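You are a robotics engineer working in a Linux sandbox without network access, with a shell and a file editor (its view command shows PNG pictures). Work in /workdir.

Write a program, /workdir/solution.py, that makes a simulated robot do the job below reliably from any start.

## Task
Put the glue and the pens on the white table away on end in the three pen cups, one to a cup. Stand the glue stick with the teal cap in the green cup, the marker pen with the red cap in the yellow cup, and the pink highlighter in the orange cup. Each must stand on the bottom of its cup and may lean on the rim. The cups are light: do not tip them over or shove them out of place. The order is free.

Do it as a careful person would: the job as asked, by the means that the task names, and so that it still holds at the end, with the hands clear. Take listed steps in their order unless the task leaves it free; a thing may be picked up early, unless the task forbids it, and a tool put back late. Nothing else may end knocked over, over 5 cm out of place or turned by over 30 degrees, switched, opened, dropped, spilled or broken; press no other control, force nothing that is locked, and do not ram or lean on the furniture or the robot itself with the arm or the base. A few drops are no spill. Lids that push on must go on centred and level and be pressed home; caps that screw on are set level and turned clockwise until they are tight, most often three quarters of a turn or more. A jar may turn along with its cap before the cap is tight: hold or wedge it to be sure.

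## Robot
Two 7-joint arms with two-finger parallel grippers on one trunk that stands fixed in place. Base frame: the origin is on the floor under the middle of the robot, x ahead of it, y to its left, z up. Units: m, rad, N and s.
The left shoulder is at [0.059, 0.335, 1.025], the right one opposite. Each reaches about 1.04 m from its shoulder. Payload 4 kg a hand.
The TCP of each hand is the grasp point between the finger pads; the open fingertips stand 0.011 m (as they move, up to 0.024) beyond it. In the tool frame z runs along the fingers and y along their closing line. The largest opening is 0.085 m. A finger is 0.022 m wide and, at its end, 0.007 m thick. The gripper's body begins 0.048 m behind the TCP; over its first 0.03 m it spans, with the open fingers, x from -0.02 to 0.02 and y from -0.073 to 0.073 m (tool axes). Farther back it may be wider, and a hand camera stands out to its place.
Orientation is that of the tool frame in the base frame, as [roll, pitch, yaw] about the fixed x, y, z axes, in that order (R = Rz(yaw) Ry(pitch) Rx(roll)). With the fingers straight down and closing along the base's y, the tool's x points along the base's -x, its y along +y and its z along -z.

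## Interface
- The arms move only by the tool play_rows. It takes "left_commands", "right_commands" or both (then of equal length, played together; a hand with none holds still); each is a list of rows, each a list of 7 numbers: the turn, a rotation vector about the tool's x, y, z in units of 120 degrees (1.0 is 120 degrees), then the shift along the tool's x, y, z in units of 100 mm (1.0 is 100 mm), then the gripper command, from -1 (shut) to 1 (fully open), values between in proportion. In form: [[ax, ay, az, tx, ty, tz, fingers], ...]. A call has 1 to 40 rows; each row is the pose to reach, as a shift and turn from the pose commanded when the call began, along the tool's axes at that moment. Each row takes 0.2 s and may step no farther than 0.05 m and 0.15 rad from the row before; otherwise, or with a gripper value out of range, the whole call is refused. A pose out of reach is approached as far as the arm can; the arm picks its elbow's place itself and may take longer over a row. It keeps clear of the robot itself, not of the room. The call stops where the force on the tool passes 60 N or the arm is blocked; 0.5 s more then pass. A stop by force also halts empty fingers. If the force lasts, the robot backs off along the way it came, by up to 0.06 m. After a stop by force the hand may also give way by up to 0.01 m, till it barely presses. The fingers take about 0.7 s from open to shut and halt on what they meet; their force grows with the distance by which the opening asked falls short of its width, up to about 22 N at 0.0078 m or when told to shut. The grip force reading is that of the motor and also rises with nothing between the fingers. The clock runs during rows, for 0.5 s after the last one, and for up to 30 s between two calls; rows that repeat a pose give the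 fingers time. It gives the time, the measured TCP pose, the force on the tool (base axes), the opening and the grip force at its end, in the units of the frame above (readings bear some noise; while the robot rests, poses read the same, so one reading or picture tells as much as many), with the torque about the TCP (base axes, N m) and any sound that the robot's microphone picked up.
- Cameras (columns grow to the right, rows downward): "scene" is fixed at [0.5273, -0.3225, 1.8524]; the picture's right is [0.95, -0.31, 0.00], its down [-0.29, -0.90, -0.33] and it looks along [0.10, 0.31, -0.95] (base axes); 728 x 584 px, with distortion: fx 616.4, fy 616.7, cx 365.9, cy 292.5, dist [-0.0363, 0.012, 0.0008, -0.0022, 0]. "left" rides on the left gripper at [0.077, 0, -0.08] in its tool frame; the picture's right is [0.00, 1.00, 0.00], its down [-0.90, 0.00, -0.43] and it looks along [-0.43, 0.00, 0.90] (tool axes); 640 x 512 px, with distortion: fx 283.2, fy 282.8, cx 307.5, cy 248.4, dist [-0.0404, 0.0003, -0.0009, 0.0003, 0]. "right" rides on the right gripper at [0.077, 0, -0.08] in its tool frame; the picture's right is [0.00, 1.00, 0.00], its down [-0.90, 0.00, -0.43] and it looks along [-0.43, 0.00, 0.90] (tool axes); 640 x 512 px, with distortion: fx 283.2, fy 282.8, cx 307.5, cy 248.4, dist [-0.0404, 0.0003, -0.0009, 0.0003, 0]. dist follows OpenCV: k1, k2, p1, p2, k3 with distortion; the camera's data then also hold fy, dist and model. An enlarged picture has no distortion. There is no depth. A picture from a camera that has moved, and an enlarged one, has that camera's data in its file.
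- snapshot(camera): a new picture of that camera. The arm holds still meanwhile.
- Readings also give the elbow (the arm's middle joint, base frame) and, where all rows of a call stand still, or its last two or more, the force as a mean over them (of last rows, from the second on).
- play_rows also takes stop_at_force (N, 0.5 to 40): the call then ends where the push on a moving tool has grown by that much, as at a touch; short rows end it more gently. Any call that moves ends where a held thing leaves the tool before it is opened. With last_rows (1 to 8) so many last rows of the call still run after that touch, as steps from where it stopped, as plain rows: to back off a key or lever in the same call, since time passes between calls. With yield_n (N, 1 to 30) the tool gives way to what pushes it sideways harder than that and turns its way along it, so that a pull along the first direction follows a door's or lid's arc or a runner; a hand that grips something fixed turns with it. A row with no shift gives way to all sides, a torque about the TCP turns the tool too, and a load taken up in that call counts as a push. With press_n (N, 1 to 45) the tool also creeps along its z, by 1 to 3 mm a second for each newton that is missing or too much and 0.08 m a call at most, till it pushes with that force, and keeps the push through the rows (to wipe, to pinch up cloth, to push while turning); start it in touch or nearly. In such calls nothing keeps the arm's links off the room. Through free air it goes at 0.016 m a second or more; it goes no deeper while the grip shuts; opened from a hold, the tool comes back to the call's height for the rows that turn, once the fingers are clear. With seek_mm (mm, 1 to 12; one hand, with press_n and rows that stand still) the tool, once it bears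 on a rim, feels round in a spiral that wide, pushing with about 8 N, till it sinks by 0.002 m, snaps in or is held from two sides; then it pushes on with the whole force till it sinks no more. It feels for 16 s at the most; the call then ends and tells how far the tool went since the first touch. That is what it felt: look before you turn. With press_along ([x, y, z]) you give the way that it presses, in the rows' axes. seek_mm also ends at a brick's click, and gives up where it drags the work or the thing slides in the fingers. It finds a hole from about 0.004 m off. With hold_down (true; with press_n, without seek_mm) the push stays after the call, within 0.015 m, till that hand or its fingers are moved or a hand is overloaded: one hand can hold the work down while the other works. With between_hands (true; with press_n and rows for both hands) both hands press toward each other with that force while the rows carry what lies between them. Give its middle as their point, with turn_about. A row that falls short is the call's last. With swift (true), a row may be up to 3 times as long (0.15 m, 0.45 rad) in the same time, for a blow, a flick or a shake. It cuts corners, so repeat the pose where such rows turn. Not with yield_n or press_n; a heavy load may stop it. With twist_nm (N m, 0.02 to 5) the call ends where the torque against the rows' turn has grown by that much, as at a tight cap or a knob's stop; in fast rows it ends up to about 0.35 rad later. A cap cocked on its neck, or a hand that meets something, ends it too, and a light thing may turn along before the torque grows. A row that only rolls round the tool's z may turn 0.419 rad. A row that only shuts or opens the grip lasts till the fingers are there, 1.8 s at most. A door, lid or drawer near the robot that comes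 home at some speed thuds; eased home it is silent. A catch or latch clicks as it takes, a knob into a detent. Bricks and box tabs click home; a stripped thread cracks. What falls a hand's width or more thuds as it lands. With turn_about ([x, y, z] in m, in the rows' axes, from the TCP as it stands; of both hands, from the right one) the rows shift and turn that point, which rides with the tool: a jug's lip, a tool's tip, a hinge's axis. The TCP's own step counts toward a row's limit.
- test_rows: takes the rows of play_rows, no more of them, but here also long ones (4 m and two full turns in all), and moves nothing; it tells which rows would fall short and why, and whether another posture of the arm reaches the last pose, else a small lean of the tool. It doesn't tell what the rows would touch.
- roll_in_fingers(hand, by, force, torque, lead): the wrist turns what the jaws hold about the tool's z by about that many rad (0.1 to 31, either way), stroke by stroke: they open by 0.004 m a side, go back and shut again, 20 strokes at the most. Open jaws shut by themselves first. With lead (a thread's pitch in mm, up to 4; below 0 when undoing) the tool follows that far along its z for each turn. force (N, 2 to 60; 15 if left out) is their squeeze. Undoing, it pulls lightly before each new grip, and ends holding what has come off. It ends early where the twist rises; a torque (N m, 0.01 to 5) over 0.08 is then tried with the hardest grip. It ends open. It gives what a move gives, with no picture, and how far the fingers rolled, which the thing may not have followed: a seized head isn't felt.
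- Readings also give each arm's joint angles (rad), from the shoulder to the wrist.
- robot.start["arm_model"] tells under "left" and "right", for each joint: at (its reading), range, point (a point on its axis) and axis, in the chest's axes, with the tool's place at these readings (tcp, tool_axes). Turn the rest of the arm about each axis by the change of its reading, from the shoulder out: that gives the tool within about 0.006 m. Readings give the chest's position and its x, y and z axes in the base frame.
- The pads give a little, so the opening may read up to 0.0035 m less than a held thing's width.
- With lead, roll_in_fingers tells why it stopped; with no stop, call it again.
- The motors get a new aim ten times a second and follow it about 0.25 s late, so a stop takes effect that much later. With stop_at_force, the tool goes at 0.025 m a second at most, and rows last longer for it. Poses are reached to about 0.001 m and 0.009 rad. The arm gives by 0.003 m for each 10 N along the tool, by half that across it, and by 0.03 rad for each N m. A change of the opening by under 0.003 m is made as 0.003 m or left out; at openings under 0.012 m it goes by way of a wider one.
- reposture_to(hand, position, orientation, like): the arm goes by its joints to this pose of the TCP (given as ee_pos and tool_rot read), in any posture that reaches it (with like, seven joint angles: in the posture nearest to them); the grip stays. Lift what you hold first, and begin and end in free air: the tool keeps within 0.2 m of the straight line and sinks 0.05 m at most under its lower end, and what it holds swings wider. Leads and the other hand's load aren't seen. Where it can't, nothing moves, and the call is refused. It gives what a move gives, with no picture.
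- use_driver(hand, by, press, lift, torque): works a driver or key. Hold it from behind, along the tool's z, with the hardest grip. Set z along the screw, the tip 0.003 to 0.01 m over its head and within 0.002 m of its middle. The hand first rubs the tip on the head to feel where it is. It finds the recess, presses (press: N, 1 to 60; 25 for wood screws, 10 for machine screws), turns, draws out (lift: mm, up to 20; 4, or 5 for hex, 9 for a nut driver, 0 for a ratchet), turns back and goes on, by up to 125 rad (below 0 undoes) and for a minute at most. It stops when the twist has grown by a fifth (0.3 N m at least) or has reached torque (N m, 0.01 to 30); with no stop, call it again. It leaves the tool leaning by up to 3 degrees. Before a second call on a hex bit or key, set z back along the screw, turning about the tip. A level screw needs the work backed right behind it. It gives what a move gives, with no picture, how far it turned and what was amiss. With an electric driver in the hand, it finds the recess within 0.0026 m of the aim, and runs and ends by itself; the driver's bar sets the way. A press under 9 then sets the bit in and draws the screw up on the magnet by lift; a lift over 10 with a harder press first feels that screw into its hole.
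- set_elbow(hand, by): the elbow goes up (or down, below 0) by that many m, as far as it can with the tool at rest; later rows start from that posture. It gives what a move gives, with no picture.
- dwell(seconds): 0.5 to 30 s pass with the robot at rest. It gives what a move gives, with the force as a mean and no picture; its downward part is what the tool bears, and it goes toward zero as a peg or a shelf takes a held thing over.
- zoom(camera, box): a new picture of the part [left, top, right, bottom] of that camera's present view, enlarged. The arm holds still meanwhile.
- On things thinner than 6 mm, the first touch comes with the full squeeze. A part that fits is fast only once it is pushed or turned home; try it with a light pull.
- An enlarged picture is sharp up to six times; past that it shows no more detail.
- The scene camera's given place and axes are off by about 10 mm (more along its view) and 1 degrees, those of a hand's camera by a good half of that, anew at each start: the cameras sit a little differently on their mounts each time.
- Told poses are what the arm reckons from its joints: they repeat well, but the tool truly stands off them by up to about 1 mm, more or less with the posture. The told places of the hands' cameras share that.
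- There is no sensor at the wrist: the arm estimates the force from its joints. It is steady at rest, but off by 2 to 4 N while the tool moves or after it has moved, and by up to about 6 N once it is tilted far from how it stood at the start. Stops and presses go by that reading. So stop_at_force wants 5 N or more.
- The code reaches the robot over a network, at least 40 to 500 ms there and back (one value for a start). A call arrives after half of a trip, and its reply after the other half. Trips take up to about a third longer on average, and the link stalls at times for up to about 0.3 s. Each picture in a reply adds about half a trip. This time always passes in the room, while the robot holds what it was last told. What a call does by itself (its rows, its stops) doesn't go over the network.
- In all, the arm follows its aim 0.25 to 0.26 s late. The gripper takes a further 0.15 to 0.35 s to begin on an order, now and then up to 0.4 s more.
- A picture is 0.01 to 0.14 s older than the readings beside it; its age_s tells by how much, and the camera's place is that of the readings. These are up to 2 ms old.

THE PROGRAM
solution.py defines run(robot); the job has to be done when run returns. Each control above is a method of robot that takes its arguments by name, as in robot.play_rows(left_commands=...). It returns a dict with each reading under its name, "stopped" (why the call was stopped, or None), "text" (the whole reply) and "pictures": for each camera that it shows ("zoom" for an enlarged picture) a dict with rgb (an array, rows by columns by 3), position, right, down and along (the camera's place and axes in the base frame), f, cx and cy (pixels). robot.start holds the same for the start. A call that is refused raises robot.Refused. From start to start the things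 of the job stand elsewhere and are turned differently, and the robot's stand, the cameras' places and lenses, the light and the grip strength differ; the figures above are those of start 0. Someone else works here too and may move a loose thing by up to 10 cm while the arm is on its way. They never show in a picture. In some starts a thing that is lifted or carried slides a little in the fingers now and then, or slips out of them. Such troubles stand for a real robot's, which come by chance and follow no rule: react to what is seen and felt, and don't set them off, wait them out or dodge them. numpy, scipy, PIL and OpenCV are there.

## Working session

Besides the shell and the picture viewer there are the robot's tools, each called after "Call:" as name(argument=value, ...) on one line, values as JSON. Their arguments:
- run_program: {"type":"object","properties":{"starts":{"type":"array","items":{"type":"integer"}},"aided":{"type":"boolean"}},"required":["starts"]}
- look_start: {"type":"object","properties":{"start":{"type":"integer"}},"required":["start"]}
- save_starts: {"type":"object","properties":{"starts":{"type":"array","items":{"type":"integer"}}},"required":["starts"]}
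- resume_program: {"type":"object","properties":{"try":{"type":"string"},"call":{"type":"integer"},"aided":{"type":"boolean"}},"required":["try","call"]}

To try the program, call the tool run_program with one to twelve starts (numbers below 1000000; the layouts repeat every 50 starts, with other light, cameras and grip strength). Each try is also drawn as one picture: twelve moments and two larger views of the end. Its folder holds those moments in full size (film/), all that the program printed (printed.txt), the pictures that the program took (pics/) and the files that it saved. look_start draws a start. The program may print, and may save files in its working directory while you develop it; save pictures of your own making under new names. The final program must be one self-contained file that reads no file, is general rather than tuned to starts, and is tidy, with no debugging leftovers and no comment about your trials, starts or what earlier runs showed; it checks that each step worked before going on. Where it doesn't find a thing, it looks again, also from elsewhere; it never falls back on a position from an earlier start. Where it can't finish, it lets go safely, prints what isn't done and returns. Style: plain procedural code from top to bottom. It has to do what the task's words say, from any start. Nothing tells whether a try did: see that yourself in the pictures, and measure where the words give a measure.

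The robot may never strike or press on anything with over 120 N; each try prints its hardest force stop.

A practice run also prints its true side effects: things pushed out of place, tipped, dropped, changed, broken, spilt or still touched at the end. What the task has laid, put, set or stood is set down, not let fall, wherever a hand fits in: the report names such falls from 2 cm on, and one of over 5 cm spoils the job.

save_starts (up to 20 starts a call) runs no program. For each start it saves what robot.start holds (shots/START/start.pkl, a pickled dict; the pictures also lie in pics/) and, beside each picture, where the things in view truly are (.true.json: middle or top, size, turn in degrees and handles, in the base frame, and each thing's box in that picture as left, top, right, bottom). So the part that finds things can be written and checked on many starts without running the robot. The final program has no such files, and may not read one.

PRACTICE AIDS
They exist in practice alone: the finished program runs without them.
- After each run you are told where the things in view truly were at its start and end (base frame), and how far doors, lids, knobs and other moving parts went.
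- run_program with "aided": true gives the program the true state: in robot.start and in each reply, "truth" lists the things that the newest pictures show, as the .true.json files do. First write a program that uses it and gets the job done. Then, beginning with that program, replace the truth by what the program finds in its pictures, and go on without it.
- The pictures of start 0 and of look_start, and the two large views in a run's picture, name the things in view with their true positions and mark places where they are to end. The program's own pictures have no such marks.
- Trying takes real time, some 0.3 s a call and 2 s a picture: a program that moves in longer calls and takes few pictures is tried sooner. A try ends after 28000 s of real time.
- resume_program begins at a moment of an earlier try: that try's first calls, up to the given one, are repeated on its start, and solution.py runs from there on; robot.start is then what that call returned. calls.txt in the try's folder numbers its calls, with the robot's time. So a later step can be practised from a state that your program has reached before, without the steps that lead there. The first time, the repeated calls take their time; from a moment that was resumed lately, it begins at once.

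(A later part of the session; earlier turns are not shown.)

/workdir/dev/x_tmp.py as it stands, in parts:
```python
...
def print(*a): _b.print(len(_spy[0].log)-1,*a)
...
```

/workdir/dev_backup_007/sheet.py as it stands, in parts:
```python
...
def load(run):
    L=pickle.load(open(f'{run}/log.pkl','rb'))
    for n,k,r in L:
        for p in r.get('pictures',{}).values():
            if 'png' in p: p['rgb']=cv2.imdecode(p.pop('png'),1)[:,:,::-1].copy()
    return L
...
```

Call:
run_program(starts=[20,21,22,23,24,25,26,27,28,29], aided=false)

```text
start 20: the program ran to its end; ended at 290 s after 105 calls; force stops 0; side effects: none; picture: runs/014_start20/film.png
truly, at the start (base frame, m): glue stick middle [0.836, 0.159, 0.818], turned 159.0 degrees; pen cup middle [0.826, 0.242, 0.815], turned -61.0 degrees; marker pen middle [0.749, -0.003, 0.779], turned 68.0 degrees; pen cup middle [0.845, -0.096, 0.815], turned 27.0 degrees; highlighter middle [0.868, -0.452, 0.778], turned 72.0 degrees; pen cup middle [0.722, -0.158, 0.815], turned 83.0 degrees
truly, at the end (base frame, m): glue stick middle [0.826, 0.242, 0.822], turned 156.0 degrees; pen cup middle [0.826, 0.242, 0.815], turned -61.0 degrees; marker pen middle [0.842, -0.095, 0.842], turned -91.0 degrees; pen cup middle [0.846, -0.097, 0.815], turned 27.0 degrees; highlighter middle [0.72, -0.156, 0.835], turned 54.0 degrees; pen cup middle [0.721, -0.158, 0.815], turned 83.0 degrees
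truly, parts that move: second filament printer home button slides from 0 (shut) to 3 (open) mm: -0 at the start, -0 to -0 on the way, -0 at the end; second filament printer heat button slides from 0 (shut) to 3 (open) mm: -0 at the start, -0 to -0 on the way, -0 at the end; second filament printer feed button slides from 0 (shut) to 3 (open) mm: -0 at the start, -0 to -0 on the way, -0 at the end; second filament printer print button slides from 0 (shut) to 3 (open) mm: -0 at the start, -0 to -0 on the way, -0 at the end; second filament printer stop button slides from 0 (shut) to 3 (open) mm: -0 at the start, -0 to -0 on the way, -0 at the end; second filament printer file button slides from 0 (shut) to 3 (open) mm: -0 at the start, -0 to -0 on the way, -0 at the end; laser printer toner door turns from 0 (shut) to 88 (open) degrees: -0 at the start, -0 to -0 on the way, -0 at the end; laser printer test page button slides from 0 (shut) to 3 (open) mm: -0 at the start, -0 to -0 on the way, -0 at the end
The marker pen slipped out of the fingers.
The glue stick stands in the green cup.
The marker pen stands in the yellow cup.
The highlighter stands in the orange cup.

start 21: the program ran to its end; ended at 240 s after 99 calls; force stops 0; side effects: none; picture: runs/014_start21/film.png
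truly, at the start (base frame, m): glue stick middle [0.787, 0.375, 0.818], turned -5.0 degrees; pen cup middle [0.707, 0.489, 0.815], turned -52.0 degrees; marker pen middle [0.649, 0.0, 0.779], turned 90.0 degrees; pen cup middle [0.813, -0.002, 0.815], turned -28.0 degrees; highlighter middle [0.685, -0.112, 0.778], turned 85.0 degrees; pen cup middle [0.708, -0.271, 0.815], turned -120.0 degrees
truly, at the end (base frame, m): glue stick middle [0.711, 0.487, 0.822], turned -3.0 degrees; pen cup middle [0.707, 0.489, 0.815], turned -52.0 degrees; marker pen middle [0.811, -0.003, 0.842], turned -64.0 degrees; pen cup middle [0.813, -0.002, 0.815], turned -28.0 degrees; highlighter middle [0.709, -0.27, 0.835], turned -100.0 degrees; pen cup middle [0.708, -0.271, 0.815], turned -120.0 degrees
truly, parts that move: second filament printer home button slides from 0 (shut) to 3 (open) mm: -0 at the start, -0 to -0 on the way, -0 at the end; second filament printer heat button slides from 0 (shut) to 3 (open) mm: -0 at the start, -0 to -0 on the way, -0 at the end; second filament printer feed button slides from 0 (shut) to 3 (open) mm: -0 at the start, -0 to -0 on the way, -0 at the end; second filament printer print button slides from 0 (shut) to 3 (open) mm: -0 at the start, -0 to -0 on the way, -0 at the end; second filament printer stop button slides from 0 (shut) to 3 (open) mm: -0 at the start, -0 to -0 on the way, -0 at the end; second filament printer first levelling wheel turns from -90 (shut) to 90 (open) degrees: 0 at the start, 0 to 0 on the way, 0 at the end; second filament printer second levelling wheel turns from -90 (shut) to 90 (open) degrees: 0 at the start, 0 to 0 on the way, 0 at the end; second filament printer file button slides from 0 (shut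) to 3 (open) mm: -0 at the start, -0 to -0 on the way, -0 at the end
The highlighter is not where it was.
The glue stick stands in the green cup.
The marker pen stands in the yellow cup.
The highlighter stands in the orange cup.

start 22: the program ran to its end; ended at 246 s after 83 calls; force stops 0; side effects: none; picture: runs/014_start22/film.png
truly, at the start (base frame, m): glue stick middle [0.653, 0.266, 0.818], turned -11.0 degrees; pen cup middle [0.736, 0.337, 0.815], turned 136.0 degrees; marker pen middle [0.665, 0.044, 0.779], turned 87.0 degrees; pen cup middle [0.793, -0.009, 0.815], turned -111.0 degrees; highlighter middle [0.69, -0.275, 0.778], turned -83.0 degrees; pen cup middle [0.742, -0.154, 0.815], turned -85.0 degrees
truly, at the end (base frame, m): glue stick middle [0.737, 0.339, 0.822], turned -18.0 degrees; pen cup middle [0.736, 0.338, 0.815], turned 136.0 degrees; marker pen middle [0.793, -0.008, 0.842], turned 39.0 degrees; pen cup middle [0.793, -0.009, 0.815], turned -111.0 degrees; highlighter middle [0.742, -0.152, 0.835], turned -50.0 degrees; pen cup middle [0.742, -0.154, 0.815], turned -85.0 degrees
truly, parts that move: second filament printer home button slides from 0 (shut) to 3 (open) mm: -0 at the start, -0 to -0 on the way, -0 at the end; second filament printer heat button slides from 0 (shut) to 3 (open) mm: -0 at the start, -0 to -0 on the way, -0 at the end; second filament printer feed button slides from 0 (shut) to 3 (open) mm: -0 at the start, -0 to -0 on the way, -0 at the end; second filament printer print button slides from 0 (shut) to 3 (open) mm: -0 at the start, -0 to -0 on the way, -0 at the end; second filament printer stop button slides from 0 (shut) to 3 (open) mm: -0 at the start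, -0 to -0 on the way, -0 at the end; second filament printer first levelling wheel turns from -90 (shut) to 90 (open) degrees: 0 at the start, 0 to 0 on the way, 0 at the end; second filament printer second levelling wheel turns from -90 (shut) to 90 (open) degrees: 0 at the start, 0 to 0 on the way, 0 at the end; second filament printer file button slides from 0 (shut) to 3 (open) mm: -0 at the start, -0 to -0 on the way, -0 at the end
The glue stick stands in the green cup.
The marker pen stands in the yellow cup.
The highlighter stands in the orange cup.

start 23: the program ran to its end; ended at 244 s after 96 calls; force stops 0; side effects: none; picture: runs/014_start23/film.png
truly, at the start (base frame, m): glue stick middle [0.734, 0.045, 0.818], turned 56.0 degrees; pen cup middle [0.778, 0.372, 0.815], turned -74.0 degrees; marker pen middle [0.783, -0.052, 0.779], turned 177.0 degrees; pen cup middle [0.873, 0.163, 0.815], turned -100.0 degrees; highlighter middle [0.768, -0.422, 0.778], turned 21.0 degrees; pen cup middle [0.727, -0.302, 0.815], turned 44.0 degrees
truly, at the end (base frame, m): glue stick middle [0.78, 0.372, 0.822], turned 59.0 degrees; pen cup middle [0.778, 0.372, 0.815], turned -74.0 degrees; marker pen middle [0.874, 0.164, 0.842], turned 9.0 degrees; pen cup middle [0.873, 0.163, 0.815], turned -100.0 degrees; highlighter middle [0.725, -0.303, 0.835], turned 73.0 degrees; pen cup middle [0.727, -0.302, 0.815], turned 44.0 degrees
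truly, parts that move: second filament printer home button slides from 0 (shut) to 3 (open) mm: -0 at the start, -0 to -0 on the way, -0 at the end; second filament printer heat button slides from 0 (shut) to 3 (open) mm: -0 at the start, -0 to -0 on the way, -0 at the end; second filament printer feed button slides from 0 (shut) to 3 (open) mm: -0 at the start, -0 to -0 on the way, -0 at the end; second filament printer print button slides from 0 (shut) to 3 (open) mm: -0 at the start, -0 to -0 on the way, -0 at the end; second filament printer stop button slides from 0 (shut) to 3 (open) mm: -0 at the start, -0 to -0 on the way, -0 at the end; second filament printer file button slides from 0 (shut) to 3 (open) mm: -0 at the start, -0 to -0 on the way, -0 at the end; laser printer toner door turns from 0 (shut) to 88 (open) degrees: -0 at the start, -0 to -0 on the way, -0 at the end; second filament printer second levelling wheel turns from -90 (shut) to 90 (open) degrees: 0 at the start, 0 to 0 on the way, 0 at the end
The highlighter is not where it was.
The glue stick stands in the green cup.
The marker pen stands in the yellow cup.
The highlighter stands in the orange cup.

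start 24: the program ran to its end; ended at 277 s after 114 calls; force stops 0; side effects: none; picture: runs/014_start24/film.png
truly, at the start (base frame, m): glue stick middle [0.898, 0.328, 0.818], turned -164.0 degrees; pen cup middle [0.798, 0.374, 0.815], turned -123.0 degrees; marker pen middle [0.831, 0.019, 0.779], turned -176.0 degrees; pen cup middle [0.836, -0.079, 0.815], turned 156.0 degrees; highlighter middle [0.833, -0.327, 0.778], turned -166.0 degrees; pen cup middle [0.798, -0.186, 0.815], turned 170.0 degrees
truly, at the end (base frame, m): glue stick middle [0.795, 0.374, 0.822], turned -119.0 degrees; pen cup middle [0.798, 0.374, 0.815], turned -123.0 degrees; marker pen middle [0.837, -0.082, 0.842], turned -32.0 degrees; pen cup middle [0.836, -0.079, 0.815], turned 156.0 degrees; highlighter middle [0.797, -0.186, 0.835], turned -129.0 degrees; pen cup middle [0.798, -0.186, 0.815], turned 170.0 degrees
truly, parts that move: second filament printer home button slides from 0 (shut) to 3 (open) mm: -0 at the start, -0 to -0 on the way, -0 at the end; second filament printer heat button slides from 0 (shut) to 3 (open) mm: -0 at the start, -0 to -0 on the way, -0 at the end; second filament printer feed button slides from 0 (shut) to 3 (open) mm: -0 at the start, -0 to -0 on the way, -0 at the end; second filament printer print button slides from 0 (shut) to 3 (open) mm: -0 at the start, -0 to -0 on the way, -0 at the end; second filament printer stop button slides from 0 (shut) to 3 (open) mm: -0 at the start, -0 to -0 on the way, -0 at the end; second filament printer file button slides from 0 (shut) to 3 (open) mm: -0 at the start, -0 to -0 on the way, -0 at the end; laser printer toner door turns from 0 (shut) to 88 (open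) degrees: -0 at the start, -0 to -0 on the way, -0 at the end; second filament printer second levelling wheel turns from -90 (shut) to 90 (open) degrees: 0 at the start, 0 to 0 on the way, 0 at the end
The highlighter is not where it was.
The highlighter slipped out of the fingers.
The glue stick stands in the green cup.
The marker pen stands in the yellow cup.
The highlighter stands in the orange cup.

start 25: the program ran to its end; ended at 255 s after 107 calls; force stops 0; side effects: none; picture: runs/014_start25/film.png
truly, at the start (base frame, m): glue stick middle [0.635, 0.292, 0.818], turned -114.0 degrees; pen cup middle [0.683, 0.433, 0.815], turned -50.0 degrees; marker pen middle [0.76, -0.059, 0.779], turned -3.0 degrees; pen cup middle [0.792, 0.189, 0.815], turned 86.0 degrees; highlighter middle [0.641, -0.204, 0.778], turned -69.0 degrees; pen cup middle [0.647, -0.39, 0.815], turned 158.0 degrees
truly, at the end (base frame, m): glue stick middle [0.682, 0.435, 0.822], turned 102.0 degrees; pen cup middle [0.683, 0.433, 0.815], turned -50.0 degrees; marker pen middle [0.789, 0.191, 0.842], turned 14.0 degrees; pen cup middle [0.792, 0.189, 0.815], turned 85.0 degrees; highlighter middle [0.646, -0.388, 0.835], turned -83.0 degrees; pen cup middle [0.647, -0.39, 0.815], turned 158.0 degrees; laser printer toner door middle [0.856, -0.296, 0.905], turned to -0.0 degrees (shut 0.0, open 88.0); laser printer test page button middle [0.909, -0.465, 1.035], slid to -0.0 (shut 0.0, open 0.003)
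truly, parts that move: laser printer toner door turns from 0 (shut) to 88 (open) degrees: -0 at the start, -0 to -0 on the way, -0 at the end; laser printer test page button slides from 0 (shut) to 3 (open) mm: -0 at the start, -0 to -0 on the way, -0 at the end; second filament printer home button slides from 0 (shut) to 3 (open) mm: -0 at the start, -0 to -0 on the way, -0 at the end; second filament printer heat button slides from 0 (shut) to 3 (open) mm: -0 at the start, -0 to -0 on the way, -0 at the end; second filament printer feed button slides from 0 (shut) to 3 (open) mm: -0 at the start, -0 to -0 on the way, -0 at the end; second filament printer print button slides from 0 (shut) to 3 (open) mm: -0 at the start, -0 to -0 on the way, -0 at the end; second filament printer stop button slides from 0 (shut) to 3 (open) mm: -0 at the start, -0 to -0 on the way, -0 at the end; second filament printer first levelling wheel turns from -90 (shut) to 90 (open) degrees: 0 at the start, 0 to 0 on the way, 0 at the end
The glue stick slipped out of the fingers.
The glue stick stands in the green cup.
The marker pen stands in the yellow cup.
The highlighter stands in the orange cup.

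start 26: the program ran to its end; ended at 218 s after 87 calls; force stops 0; side effects: none; picture: runs/014_start26/film.png
truly, at the start (base frame, m): glue stick middle [0.73, 0.356, 0.818], turned 49.0 degrees; pen cup middle [0.828, 0.327, 0.815], turned -104.0 degrees; marker pen middle [0.844, 0.082, 0.779], turned -169.0 degrees; pen cup middle [0.851, -0.021, 0.815], turned 132.0 degrees; highlighter middle [0.832, -0.212, 0.778], turned 169.0 degrees; pen cup middle [0.744, -0.077, 0.815], turned -134.0 degrees
truly, at the end (base frame, m): glue stick middle [0.831, 0.326, 0.822], turned 63.0 degrees; pen cup middle [0.828, 0.327, 0.815], turned -104.0 degrees; marker pen middle [0.851, -0.021, 0.842], turned 18.0 degrees; pen cup middle [0.851, -0.021, 0.815], turned 132.0 degrees; highlighter middle [0.743, -0.078, 0.835], turned 94.0 degrees; pen cup middle [0.744, -0.077, 0.815], turned -134.0 degrees
truly, parts that move: second filament printer home button slides from 0 (shut) to 3 (open) mm: -0 at the start, -0 to -0 on the way, -0 at the end; second filament printer heat button slides from 0 (shut) to 3 (open) mm: -0 at the start, -0 to -0 on the way, -0 at the end; second filament printer feed button slides from 0 (shut) to 3 (open) mm: -0 at the start, -0 to -0 on the way, -0 at the end; second filament printer print button slides from 0 (shut) to 3 (open) mm: -0 at the start, -0 to -0 on the way, -0 at the end; second filament printer stop button slides from 0 (shut) to 3 (open) mm: -0 at the start, -0 to -0 on the way, -0 at the end; second filament printer file button slides from 0 (shut) to 3 (open) mm: -0 at the start, -0 to -0 on the way, -0 at the end; second filament printer second levelling wheel turns from -90 (shut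) to 90 (open) degrees: 0 at the start, 0 to 0 on the way, 0 at the end; laser printer toner door turns from 0 (shut) to 88 (open) degrees: -0 at the start, -0 to -0 on the way, -0 at the end
The glue stick stands in the green cup.
The marker pen stands in the yellow cup.
The highlighter stands in the orange cup.

start 27: the program ran to its end; ended at 223 s after 84 calls; force stops 0; side effects: none; picture: runs/014_start27/film.png
truly, at the start (base frame, m): glue stick middle [0.675, 0.097, 0.818], turned 41.0 degrees; pen cup middle [0.671, 0.276, 0.815], turned 40.0 degrees; marker pen middle [0.685, 0.011, 0.779], turned 39.0 degrees; pen cup middle [0.834, 0.024, 0.815], turned 170.0 degrees; highlighter middle [0.697, -0.268, 0.778], turned -144.0 degrees; pen cup middle [0.77, -0.18, 0.815], turned -90.0 degrees
truly, at the end (base frame, m): glue stick middle [0.67, 0.277, 0.822], turned 41.0 degrees; pen cup middle [0.671, 0.276, 0.815], turned 40.0 degrees; marker pen middle [0.834, 0.026, 0.842], turned 115.0 degrees; pen cup middle [0.834, 0.024, 0.815], turned 170.0 degrees; highlighter middle [0.769, -0.183, 0.835], turned 82.0 degrees; pen cup middle [0.77, -0.18, 0.815], turned -90.0 degrees
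truly, parts that move: second filament printer home button slides from 0 (shut) to 3 (open) mm: -0 at the start, -0 to -0 on the way, -0 at the end; second filament printer heat button slides from 0 (shut) to 3 (open) mm: -0 at the start, -0 to -0 on the way, -0 at the end; second filament printer feed button slides from 0 (shut) to 3 (open) mm: -0 at the start, -0 to -0 on the way, -0 at the end; second filament printer print button slides from 0 (shut) to 3 (open) mm: -0 at the start, -0 to -0 on the way, -0 at the end; second filament printer stop button slides from 0 (shut) to 3 (open) mm: -0 at the start, -0 to -0 on the way, -0 at the end; second filament printer first levelling wheel turns from -90 (shut) to 90 (open) degrees: 0 at the start, 0 to 0 on the way, 0 at the end; second filament printer second levelling wheel turns from -90 (shut) to 90 (open) degrees: 0 at the start, 0 to 0 on the way, 0 at the end; second filament printer file button slides from 0 (shut) to 3 (open) mm: -0 at the start, -0 to -0 on the way, -0 at the end
The glue stick stands in the green cup.
The marker pen stands in the yellow cup.
The highlighter stands in the orange cup.

start 28: the program ran to its end; ended at 453 s after 195 calls; force stops 0; side effects: none; picture: runs/014_start28/film.png
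truly, at the start (base frame, m): glue stick middle [0.812, -0.067, 0.818], turned 87.0 degrees; pen cup middle [0.794, 0.419, 0.815], turned -31.0 degrees; marker pen middle [0.703, 0.071, 0.779], turned 92.0 degrees; pen cup middle [0.887, -0.03, 0.815], turned -174.0 degrees; highlighter middle [0.857, -0.348, 0.778], turned 111.0 degrees; pen cup middle [0.726, -0.262, 0.815], turned -31.0 degrees
truly, at the end (base frame, m): glue stick middle [0.795, 0.419, 0.822], turned 110.0 degrees; pen cup middle [0.794, 0.419, 0.815], turned -31.0 degrees; marker pen middle [0.887, -0.032, 0.842], turned 117.0 degrees; pen cup middle [0.887, -0.03, 0.815], turned -174.0 degrees; highlighter middle [0.724, -0.266, 0.835], turned 87.0 degrees; pen cup middle [0.726, -0.262, 0.815], turned -31.0 degrees
truly, parts that move: second filament printer home button slides from 0 (shut) to 3 (open) mm: -0 at the start, -0 to -0 on the way, -0 at the end; second filament printer heat button slides from 0 (shut) to 3 (open) mm: -0 at the start, -0 to -0 on the way, -0 at the end; second filament printer feed button slides from 0 (shut) to 3 (open) mm: -0 at the start, -0 to -0 on the way, -0 at the end; second filament printer print button slides from 0 (shut) to 3 (open) mm: -0 at the start, -0 to -0 on the way, -0 at the end; second filament printer stop button slides from 0 (shut) to 3 (open) mm: -0 at the start, -0 to -0 on the way, -0 at the end; second filament printer file button slides from 0 (shut) to 3 (open) mm: -0 at the start, -0 to -0 on the way, -0 at the end; laser printer toner door turns from 0 (shut) to 88 (open) degrees: -0 at the start, -0 to -0 on the way, -0 at the end; laser printer test page button slides from 0 (shut) to 3 (open) mm: -0 at the start,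 -0 to -0 on the way, -0 at the end
The marker pen is not where it was.
The marker pen slipped out of the fingers.
The marker pen slipped out of the fingers.
The marker pen is not where it was.
The marker pen is not where it was.
The glue stick stands in the green cup.
The marker pen stands in the yellow cup.
The highlighter stands in the orange cup.

start 29: the program ran to its end; ended at 301 s after 143 calls; force stops 0; side effects: none; picture: runs/014_start29/film.png
truly, at the start (base frame, m): glue stick middle [0.722, 0.066, 0.818], turned 114.0 degrees; pen cup middle [0.616, 0.39, 0.815], turned 76.0 degrees; marker pen middle [0.653, -0.113, 0.779], turned 94.0 degrees; pen cup middle [0.727, -0.136, 0.815], turned 82.0 degrees; highlighter middle [0.753, -0.439, 0.778], turned 4.0 degrees; pen cup middle [0.698, -0.348, 0.815], turned -106.0 degrees
truly, at the end (base frame, m): glue stick middle [0.615, 0.389, 0.822], turned 112.0 degrees; pen cup middle [0.616, 0.39, 0.815], turned 76.0 degrees; marker pen middle [0.725, -0.138, 0.842], turned -102.0 degrees; pen cup middle [0.727, -0.136, 0.815], turned 82.0 degrees; highlighter middle [0.697, -0.349, 0.835], turned 73.0 degrees; pen cup middle [0.698, -0.348, 0.815], turned -106.0 degrees; laser printer toner door middle [0.856, -0.346, 0.905], turned to -0.0 degrees (shut 0.0, open 88.0); laser printer test page button middle [0.909, -0.515, 1.035], slid to -0.0 (shut 0.0, open 0.003)
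truly, parts that move: laser printer toner door turns from 0 (shut) to 88 (open) degrees: -0 at the start, -0 to -0 on the way, -0 at the end; second filament printer home button slides from 0 (shut) to 3 (open) mm: -0 at the start, -0 to -0 on the way, -0 at the end; second filament printer heat button slides from 0 (shut) to 3 (open) mm: -0 at the start, -0 to -0 on the way, -0 at the end; second filament printer first levelling wheel turns from -90 (shut) to 90 (open) degrees: 0 at the start, 0 to 0 on the way, 0 at the end; second filament printer feed button slides from 0 (shut) to 3 (open) mm: -0 at the start, -0 to -0 on the way, -0 at the end; second filament printer print button slides from 0 (shut) to 3 (open) mm: -0 at the start, -0 to -0 on the way, -0 at the end; second filament printer second levelling wheel turns from -90 (shut) to 90 (open) degrees: 0 at the start, 0 to 0 on the way, 0 at the end; second filament printer stop button slides from 0 (shut) to 3 (open) mm: -0 at the start, -0 to -0 on the way, -0 at the end
The marker pen slipped out of the fingers.
The marker pen slipped out of the fingers.
The marker pen slipped out of the fingers.
The glue stick stands in the green cup.
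The marker pen stands in the yellow cup.
The highlighter stands in the orange cup.
```

```bash
cd /workdir && ls runs/014_start28 runs/014_start28/film | head -40; ls runs/014_start28/pics | wc -l; grep -n "" runs/014_start28/calls.txt | sed -n '1,3p' | cut -c1-200; python - <<'E'
import cv2,glob,numpy as np,json,re
ims=[]
for s in range(20,30):
    f=sorted(glob.glob(f'runs/014_start{s}/pics/*_scene.png'))[-1]; j=json.load(open(f[:-4]+'.json')); im=cv2.imread(f)
    P=np.array([[x,y,z] for x in (.58,.92) for y in (-.47,.56) for z in (.77,.9)])-j['position']
    u=np.column_stack([P@j['right'],P@j['down']])/(P@j['along'])[:,None]*j['f']+[j['cx'],j['cy']]
    a=np.maximum(u.min(0),0).astype(int); b=u.max(0).astype(int)
    im=cv2.resize(im[a[1]:b[1],a[0]:b[0]],(520,280),interpolation=cv2.INTER_AREA); cv2.putText(im,str(s),(4,22),0,.8,(0,0,255),2); ims.append(im)
ims+=[ims[0]*0]*2
cv2.imwrite('dev/v1.png',np.vstack([np.hstack(ims[i:i+3]) for i in range(0,12,3)]))
E
```

```text
runs/014_start28:
calls.txt
film
film.png
pics
printed.txt
solution.py

runs/014_start28/film:
00_0s.png
01_50s.png
02_91s.png
03_116s.png
04_153s.png
05_176s.png
06_226s.png
07_260s.png
08_323s.png
09_372s.png
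10_442s.png
11_453s.png
150
1:1 4.8 s reposture_to
2:2 9.6 s reposture_to
3:3 12.8 s reposture_to
```

View /workdir/dev/v1.png

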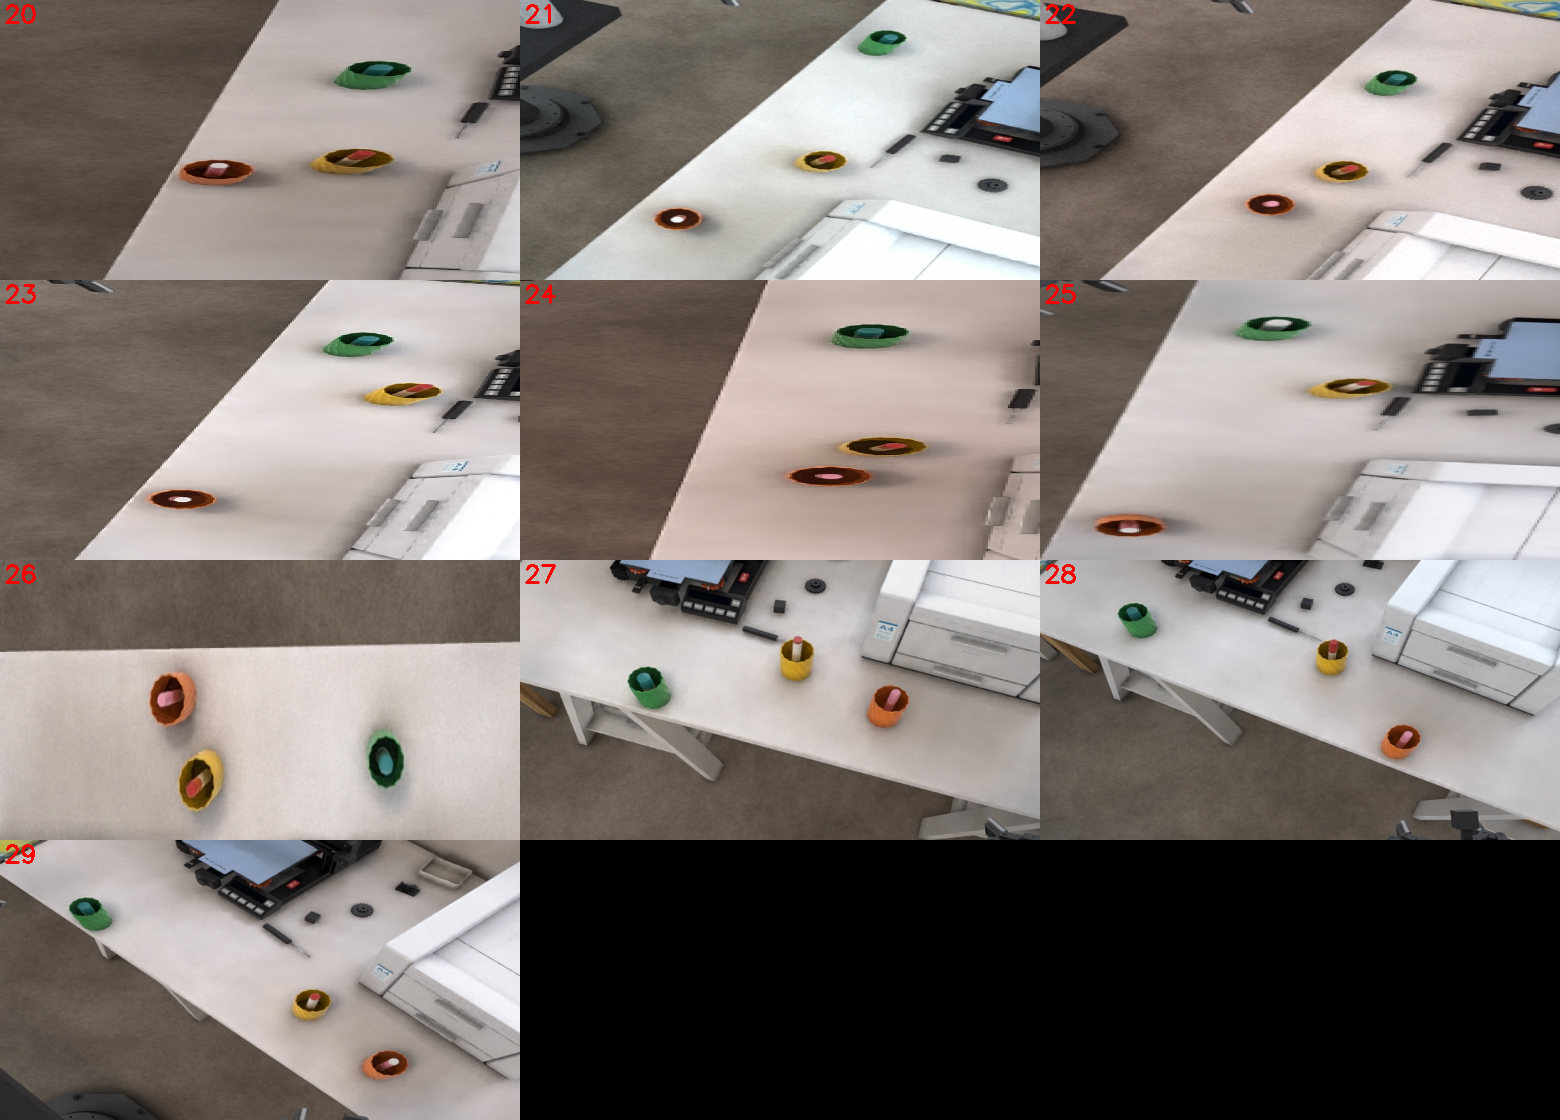

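View /workdir/runs/014_start28/film.png

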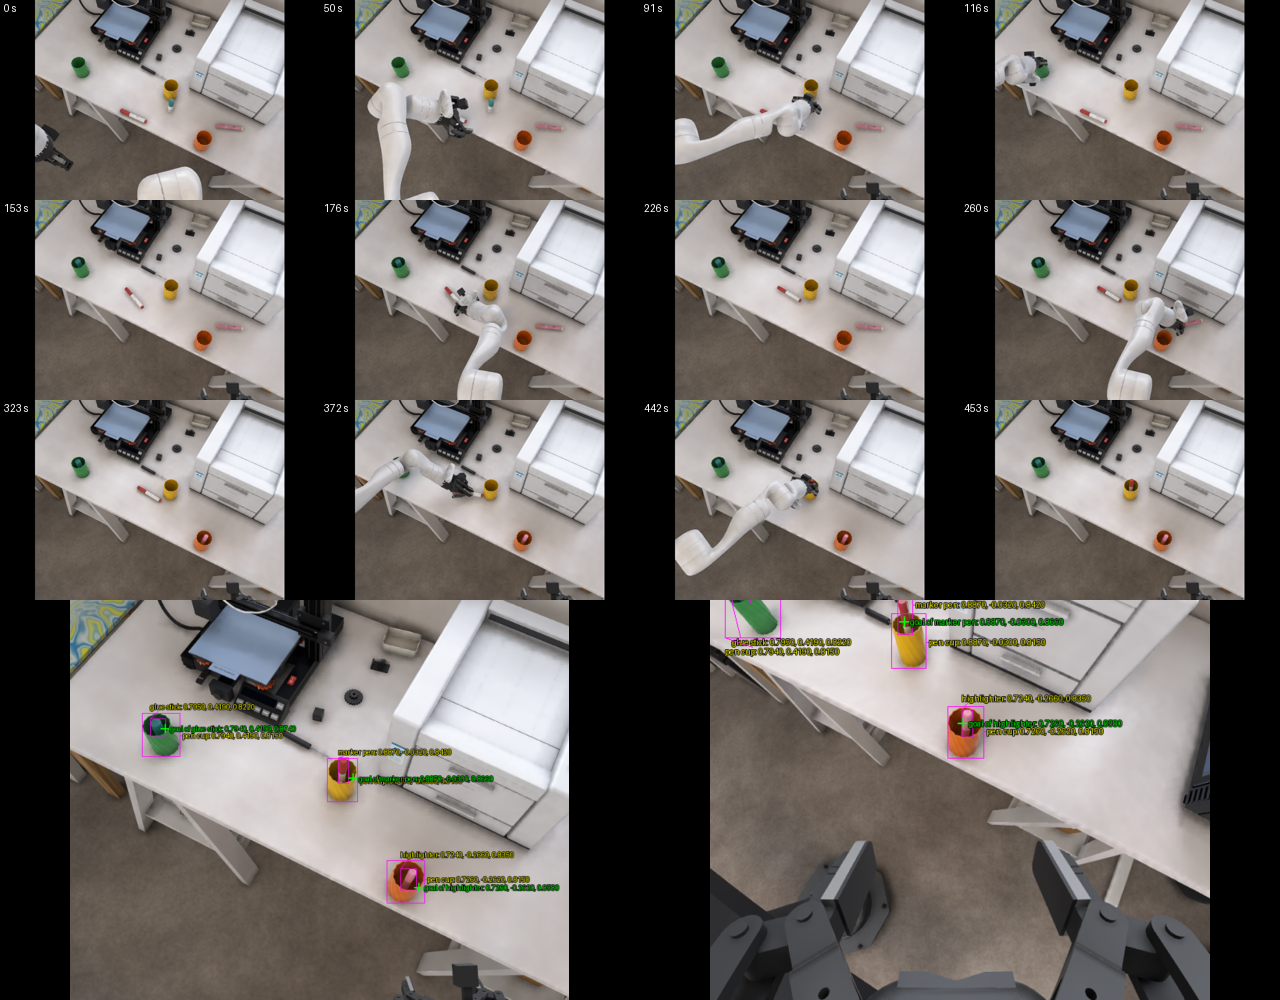

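```bash
cd /workdir && awk '$2>255 && $2<375' runs/014_start28/calls.txt | awk '{printf "%s:%s:%s ", $1,int($2),substr($4,1,4)}'; echo; ls runs/014_start28/pics/*.png | sed 's/.*\///; s/.png//' | tr '\n' ' '
```

```text
101:256:play 102:258:play 103:259:play 104:259:snap 105:260:snap 106:261:test 107:266:play 108:266:snap 109:271:play 110:275:play 111:275:snap 112:278:play 113:280:play 114:282:play 115:291:repo 116:291:snap 117:299:repo 118:300:test 119:302:play 120:302:snap 121:310:play 122:310:snap 123:311:snap 124:312:zoom 125:313:snap 126:314:zoom 127:316:play 128:319:play 129:323:repo 130:323:snap 131:330:repo 132:331:test 133:333:play 134:333:snap 135:334:zoom 136:337:play 137:339:play 138:343:repo 139:343:snap 140:344:zoom 141:345:snap 142:346:zoom 143:353:repo 144:354:test 145:356:play 146:357:snap 147:364:play 148:364:snap 149:367:play 150:369:play 151:371:play 152:371:snap 153:372:snap 154:373:test 
000_left 000_right 000_scene 005_left 008_left 011_left 013_right 016_right 019_right 020_scene 021_scene 026_left 027_zoom 028_zoom 031_left 036_left 037_scene 038_zoom 039_right 043_left 047_left 054_scene 059_left 062_left 063_scene 064_zoom 069_scene 074_right 076_right 081_right 082_scene 093_scene 094_zoom 098_right 101_right 106_right 107_scene 114_scene 115_zoom 120_right 122_right 127_right 128_scene 131_right 135_right 141_scene 145_left 148_left 149_scene 150_zoom 151_right 152_zoom 156_scene 160_right 161_zoom 166_scene 167_zoom 168_left 169_zoom 173_left 176_left 180_left 181_scene 184_left 192_scene 193_zoom 194_left 195_zoom 203_left 205_left 210_left 211_scene 217_left 220_left 226_scene 
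```

```bash
cd /workdir && wc -l solution.py && cmp solution.py dev_backup_014/solution.py && echo same; python -c "import ast;ast.parse(open('solution.py').read());print('parses')"; grep -nE "open\(|truth|imwrite|np\.save|pickle|\.json|start [0-9]" solution.py; cat runs/014_start28/printed.txt; ls runs | tail -15
```

```text
1020 solution.py
same
parses
The marker pen is not where it was.
The marker pen slipped out of the fingers.
The marker pen slipped out of the fingers.
The marker pen is not where it was.
The marker pen is not where it was.
The glue stick stands in the green cup.
The marker pen stands in the yellow cup.
The highlighter stands in the orange cup.
012_start19
012_start6
013_start59
013_start67
013_start69
014_start20
014_start21
014_start22
014_start23
014_start24
014_start25
014_start26
014_start27
014_start28
014_start29
```

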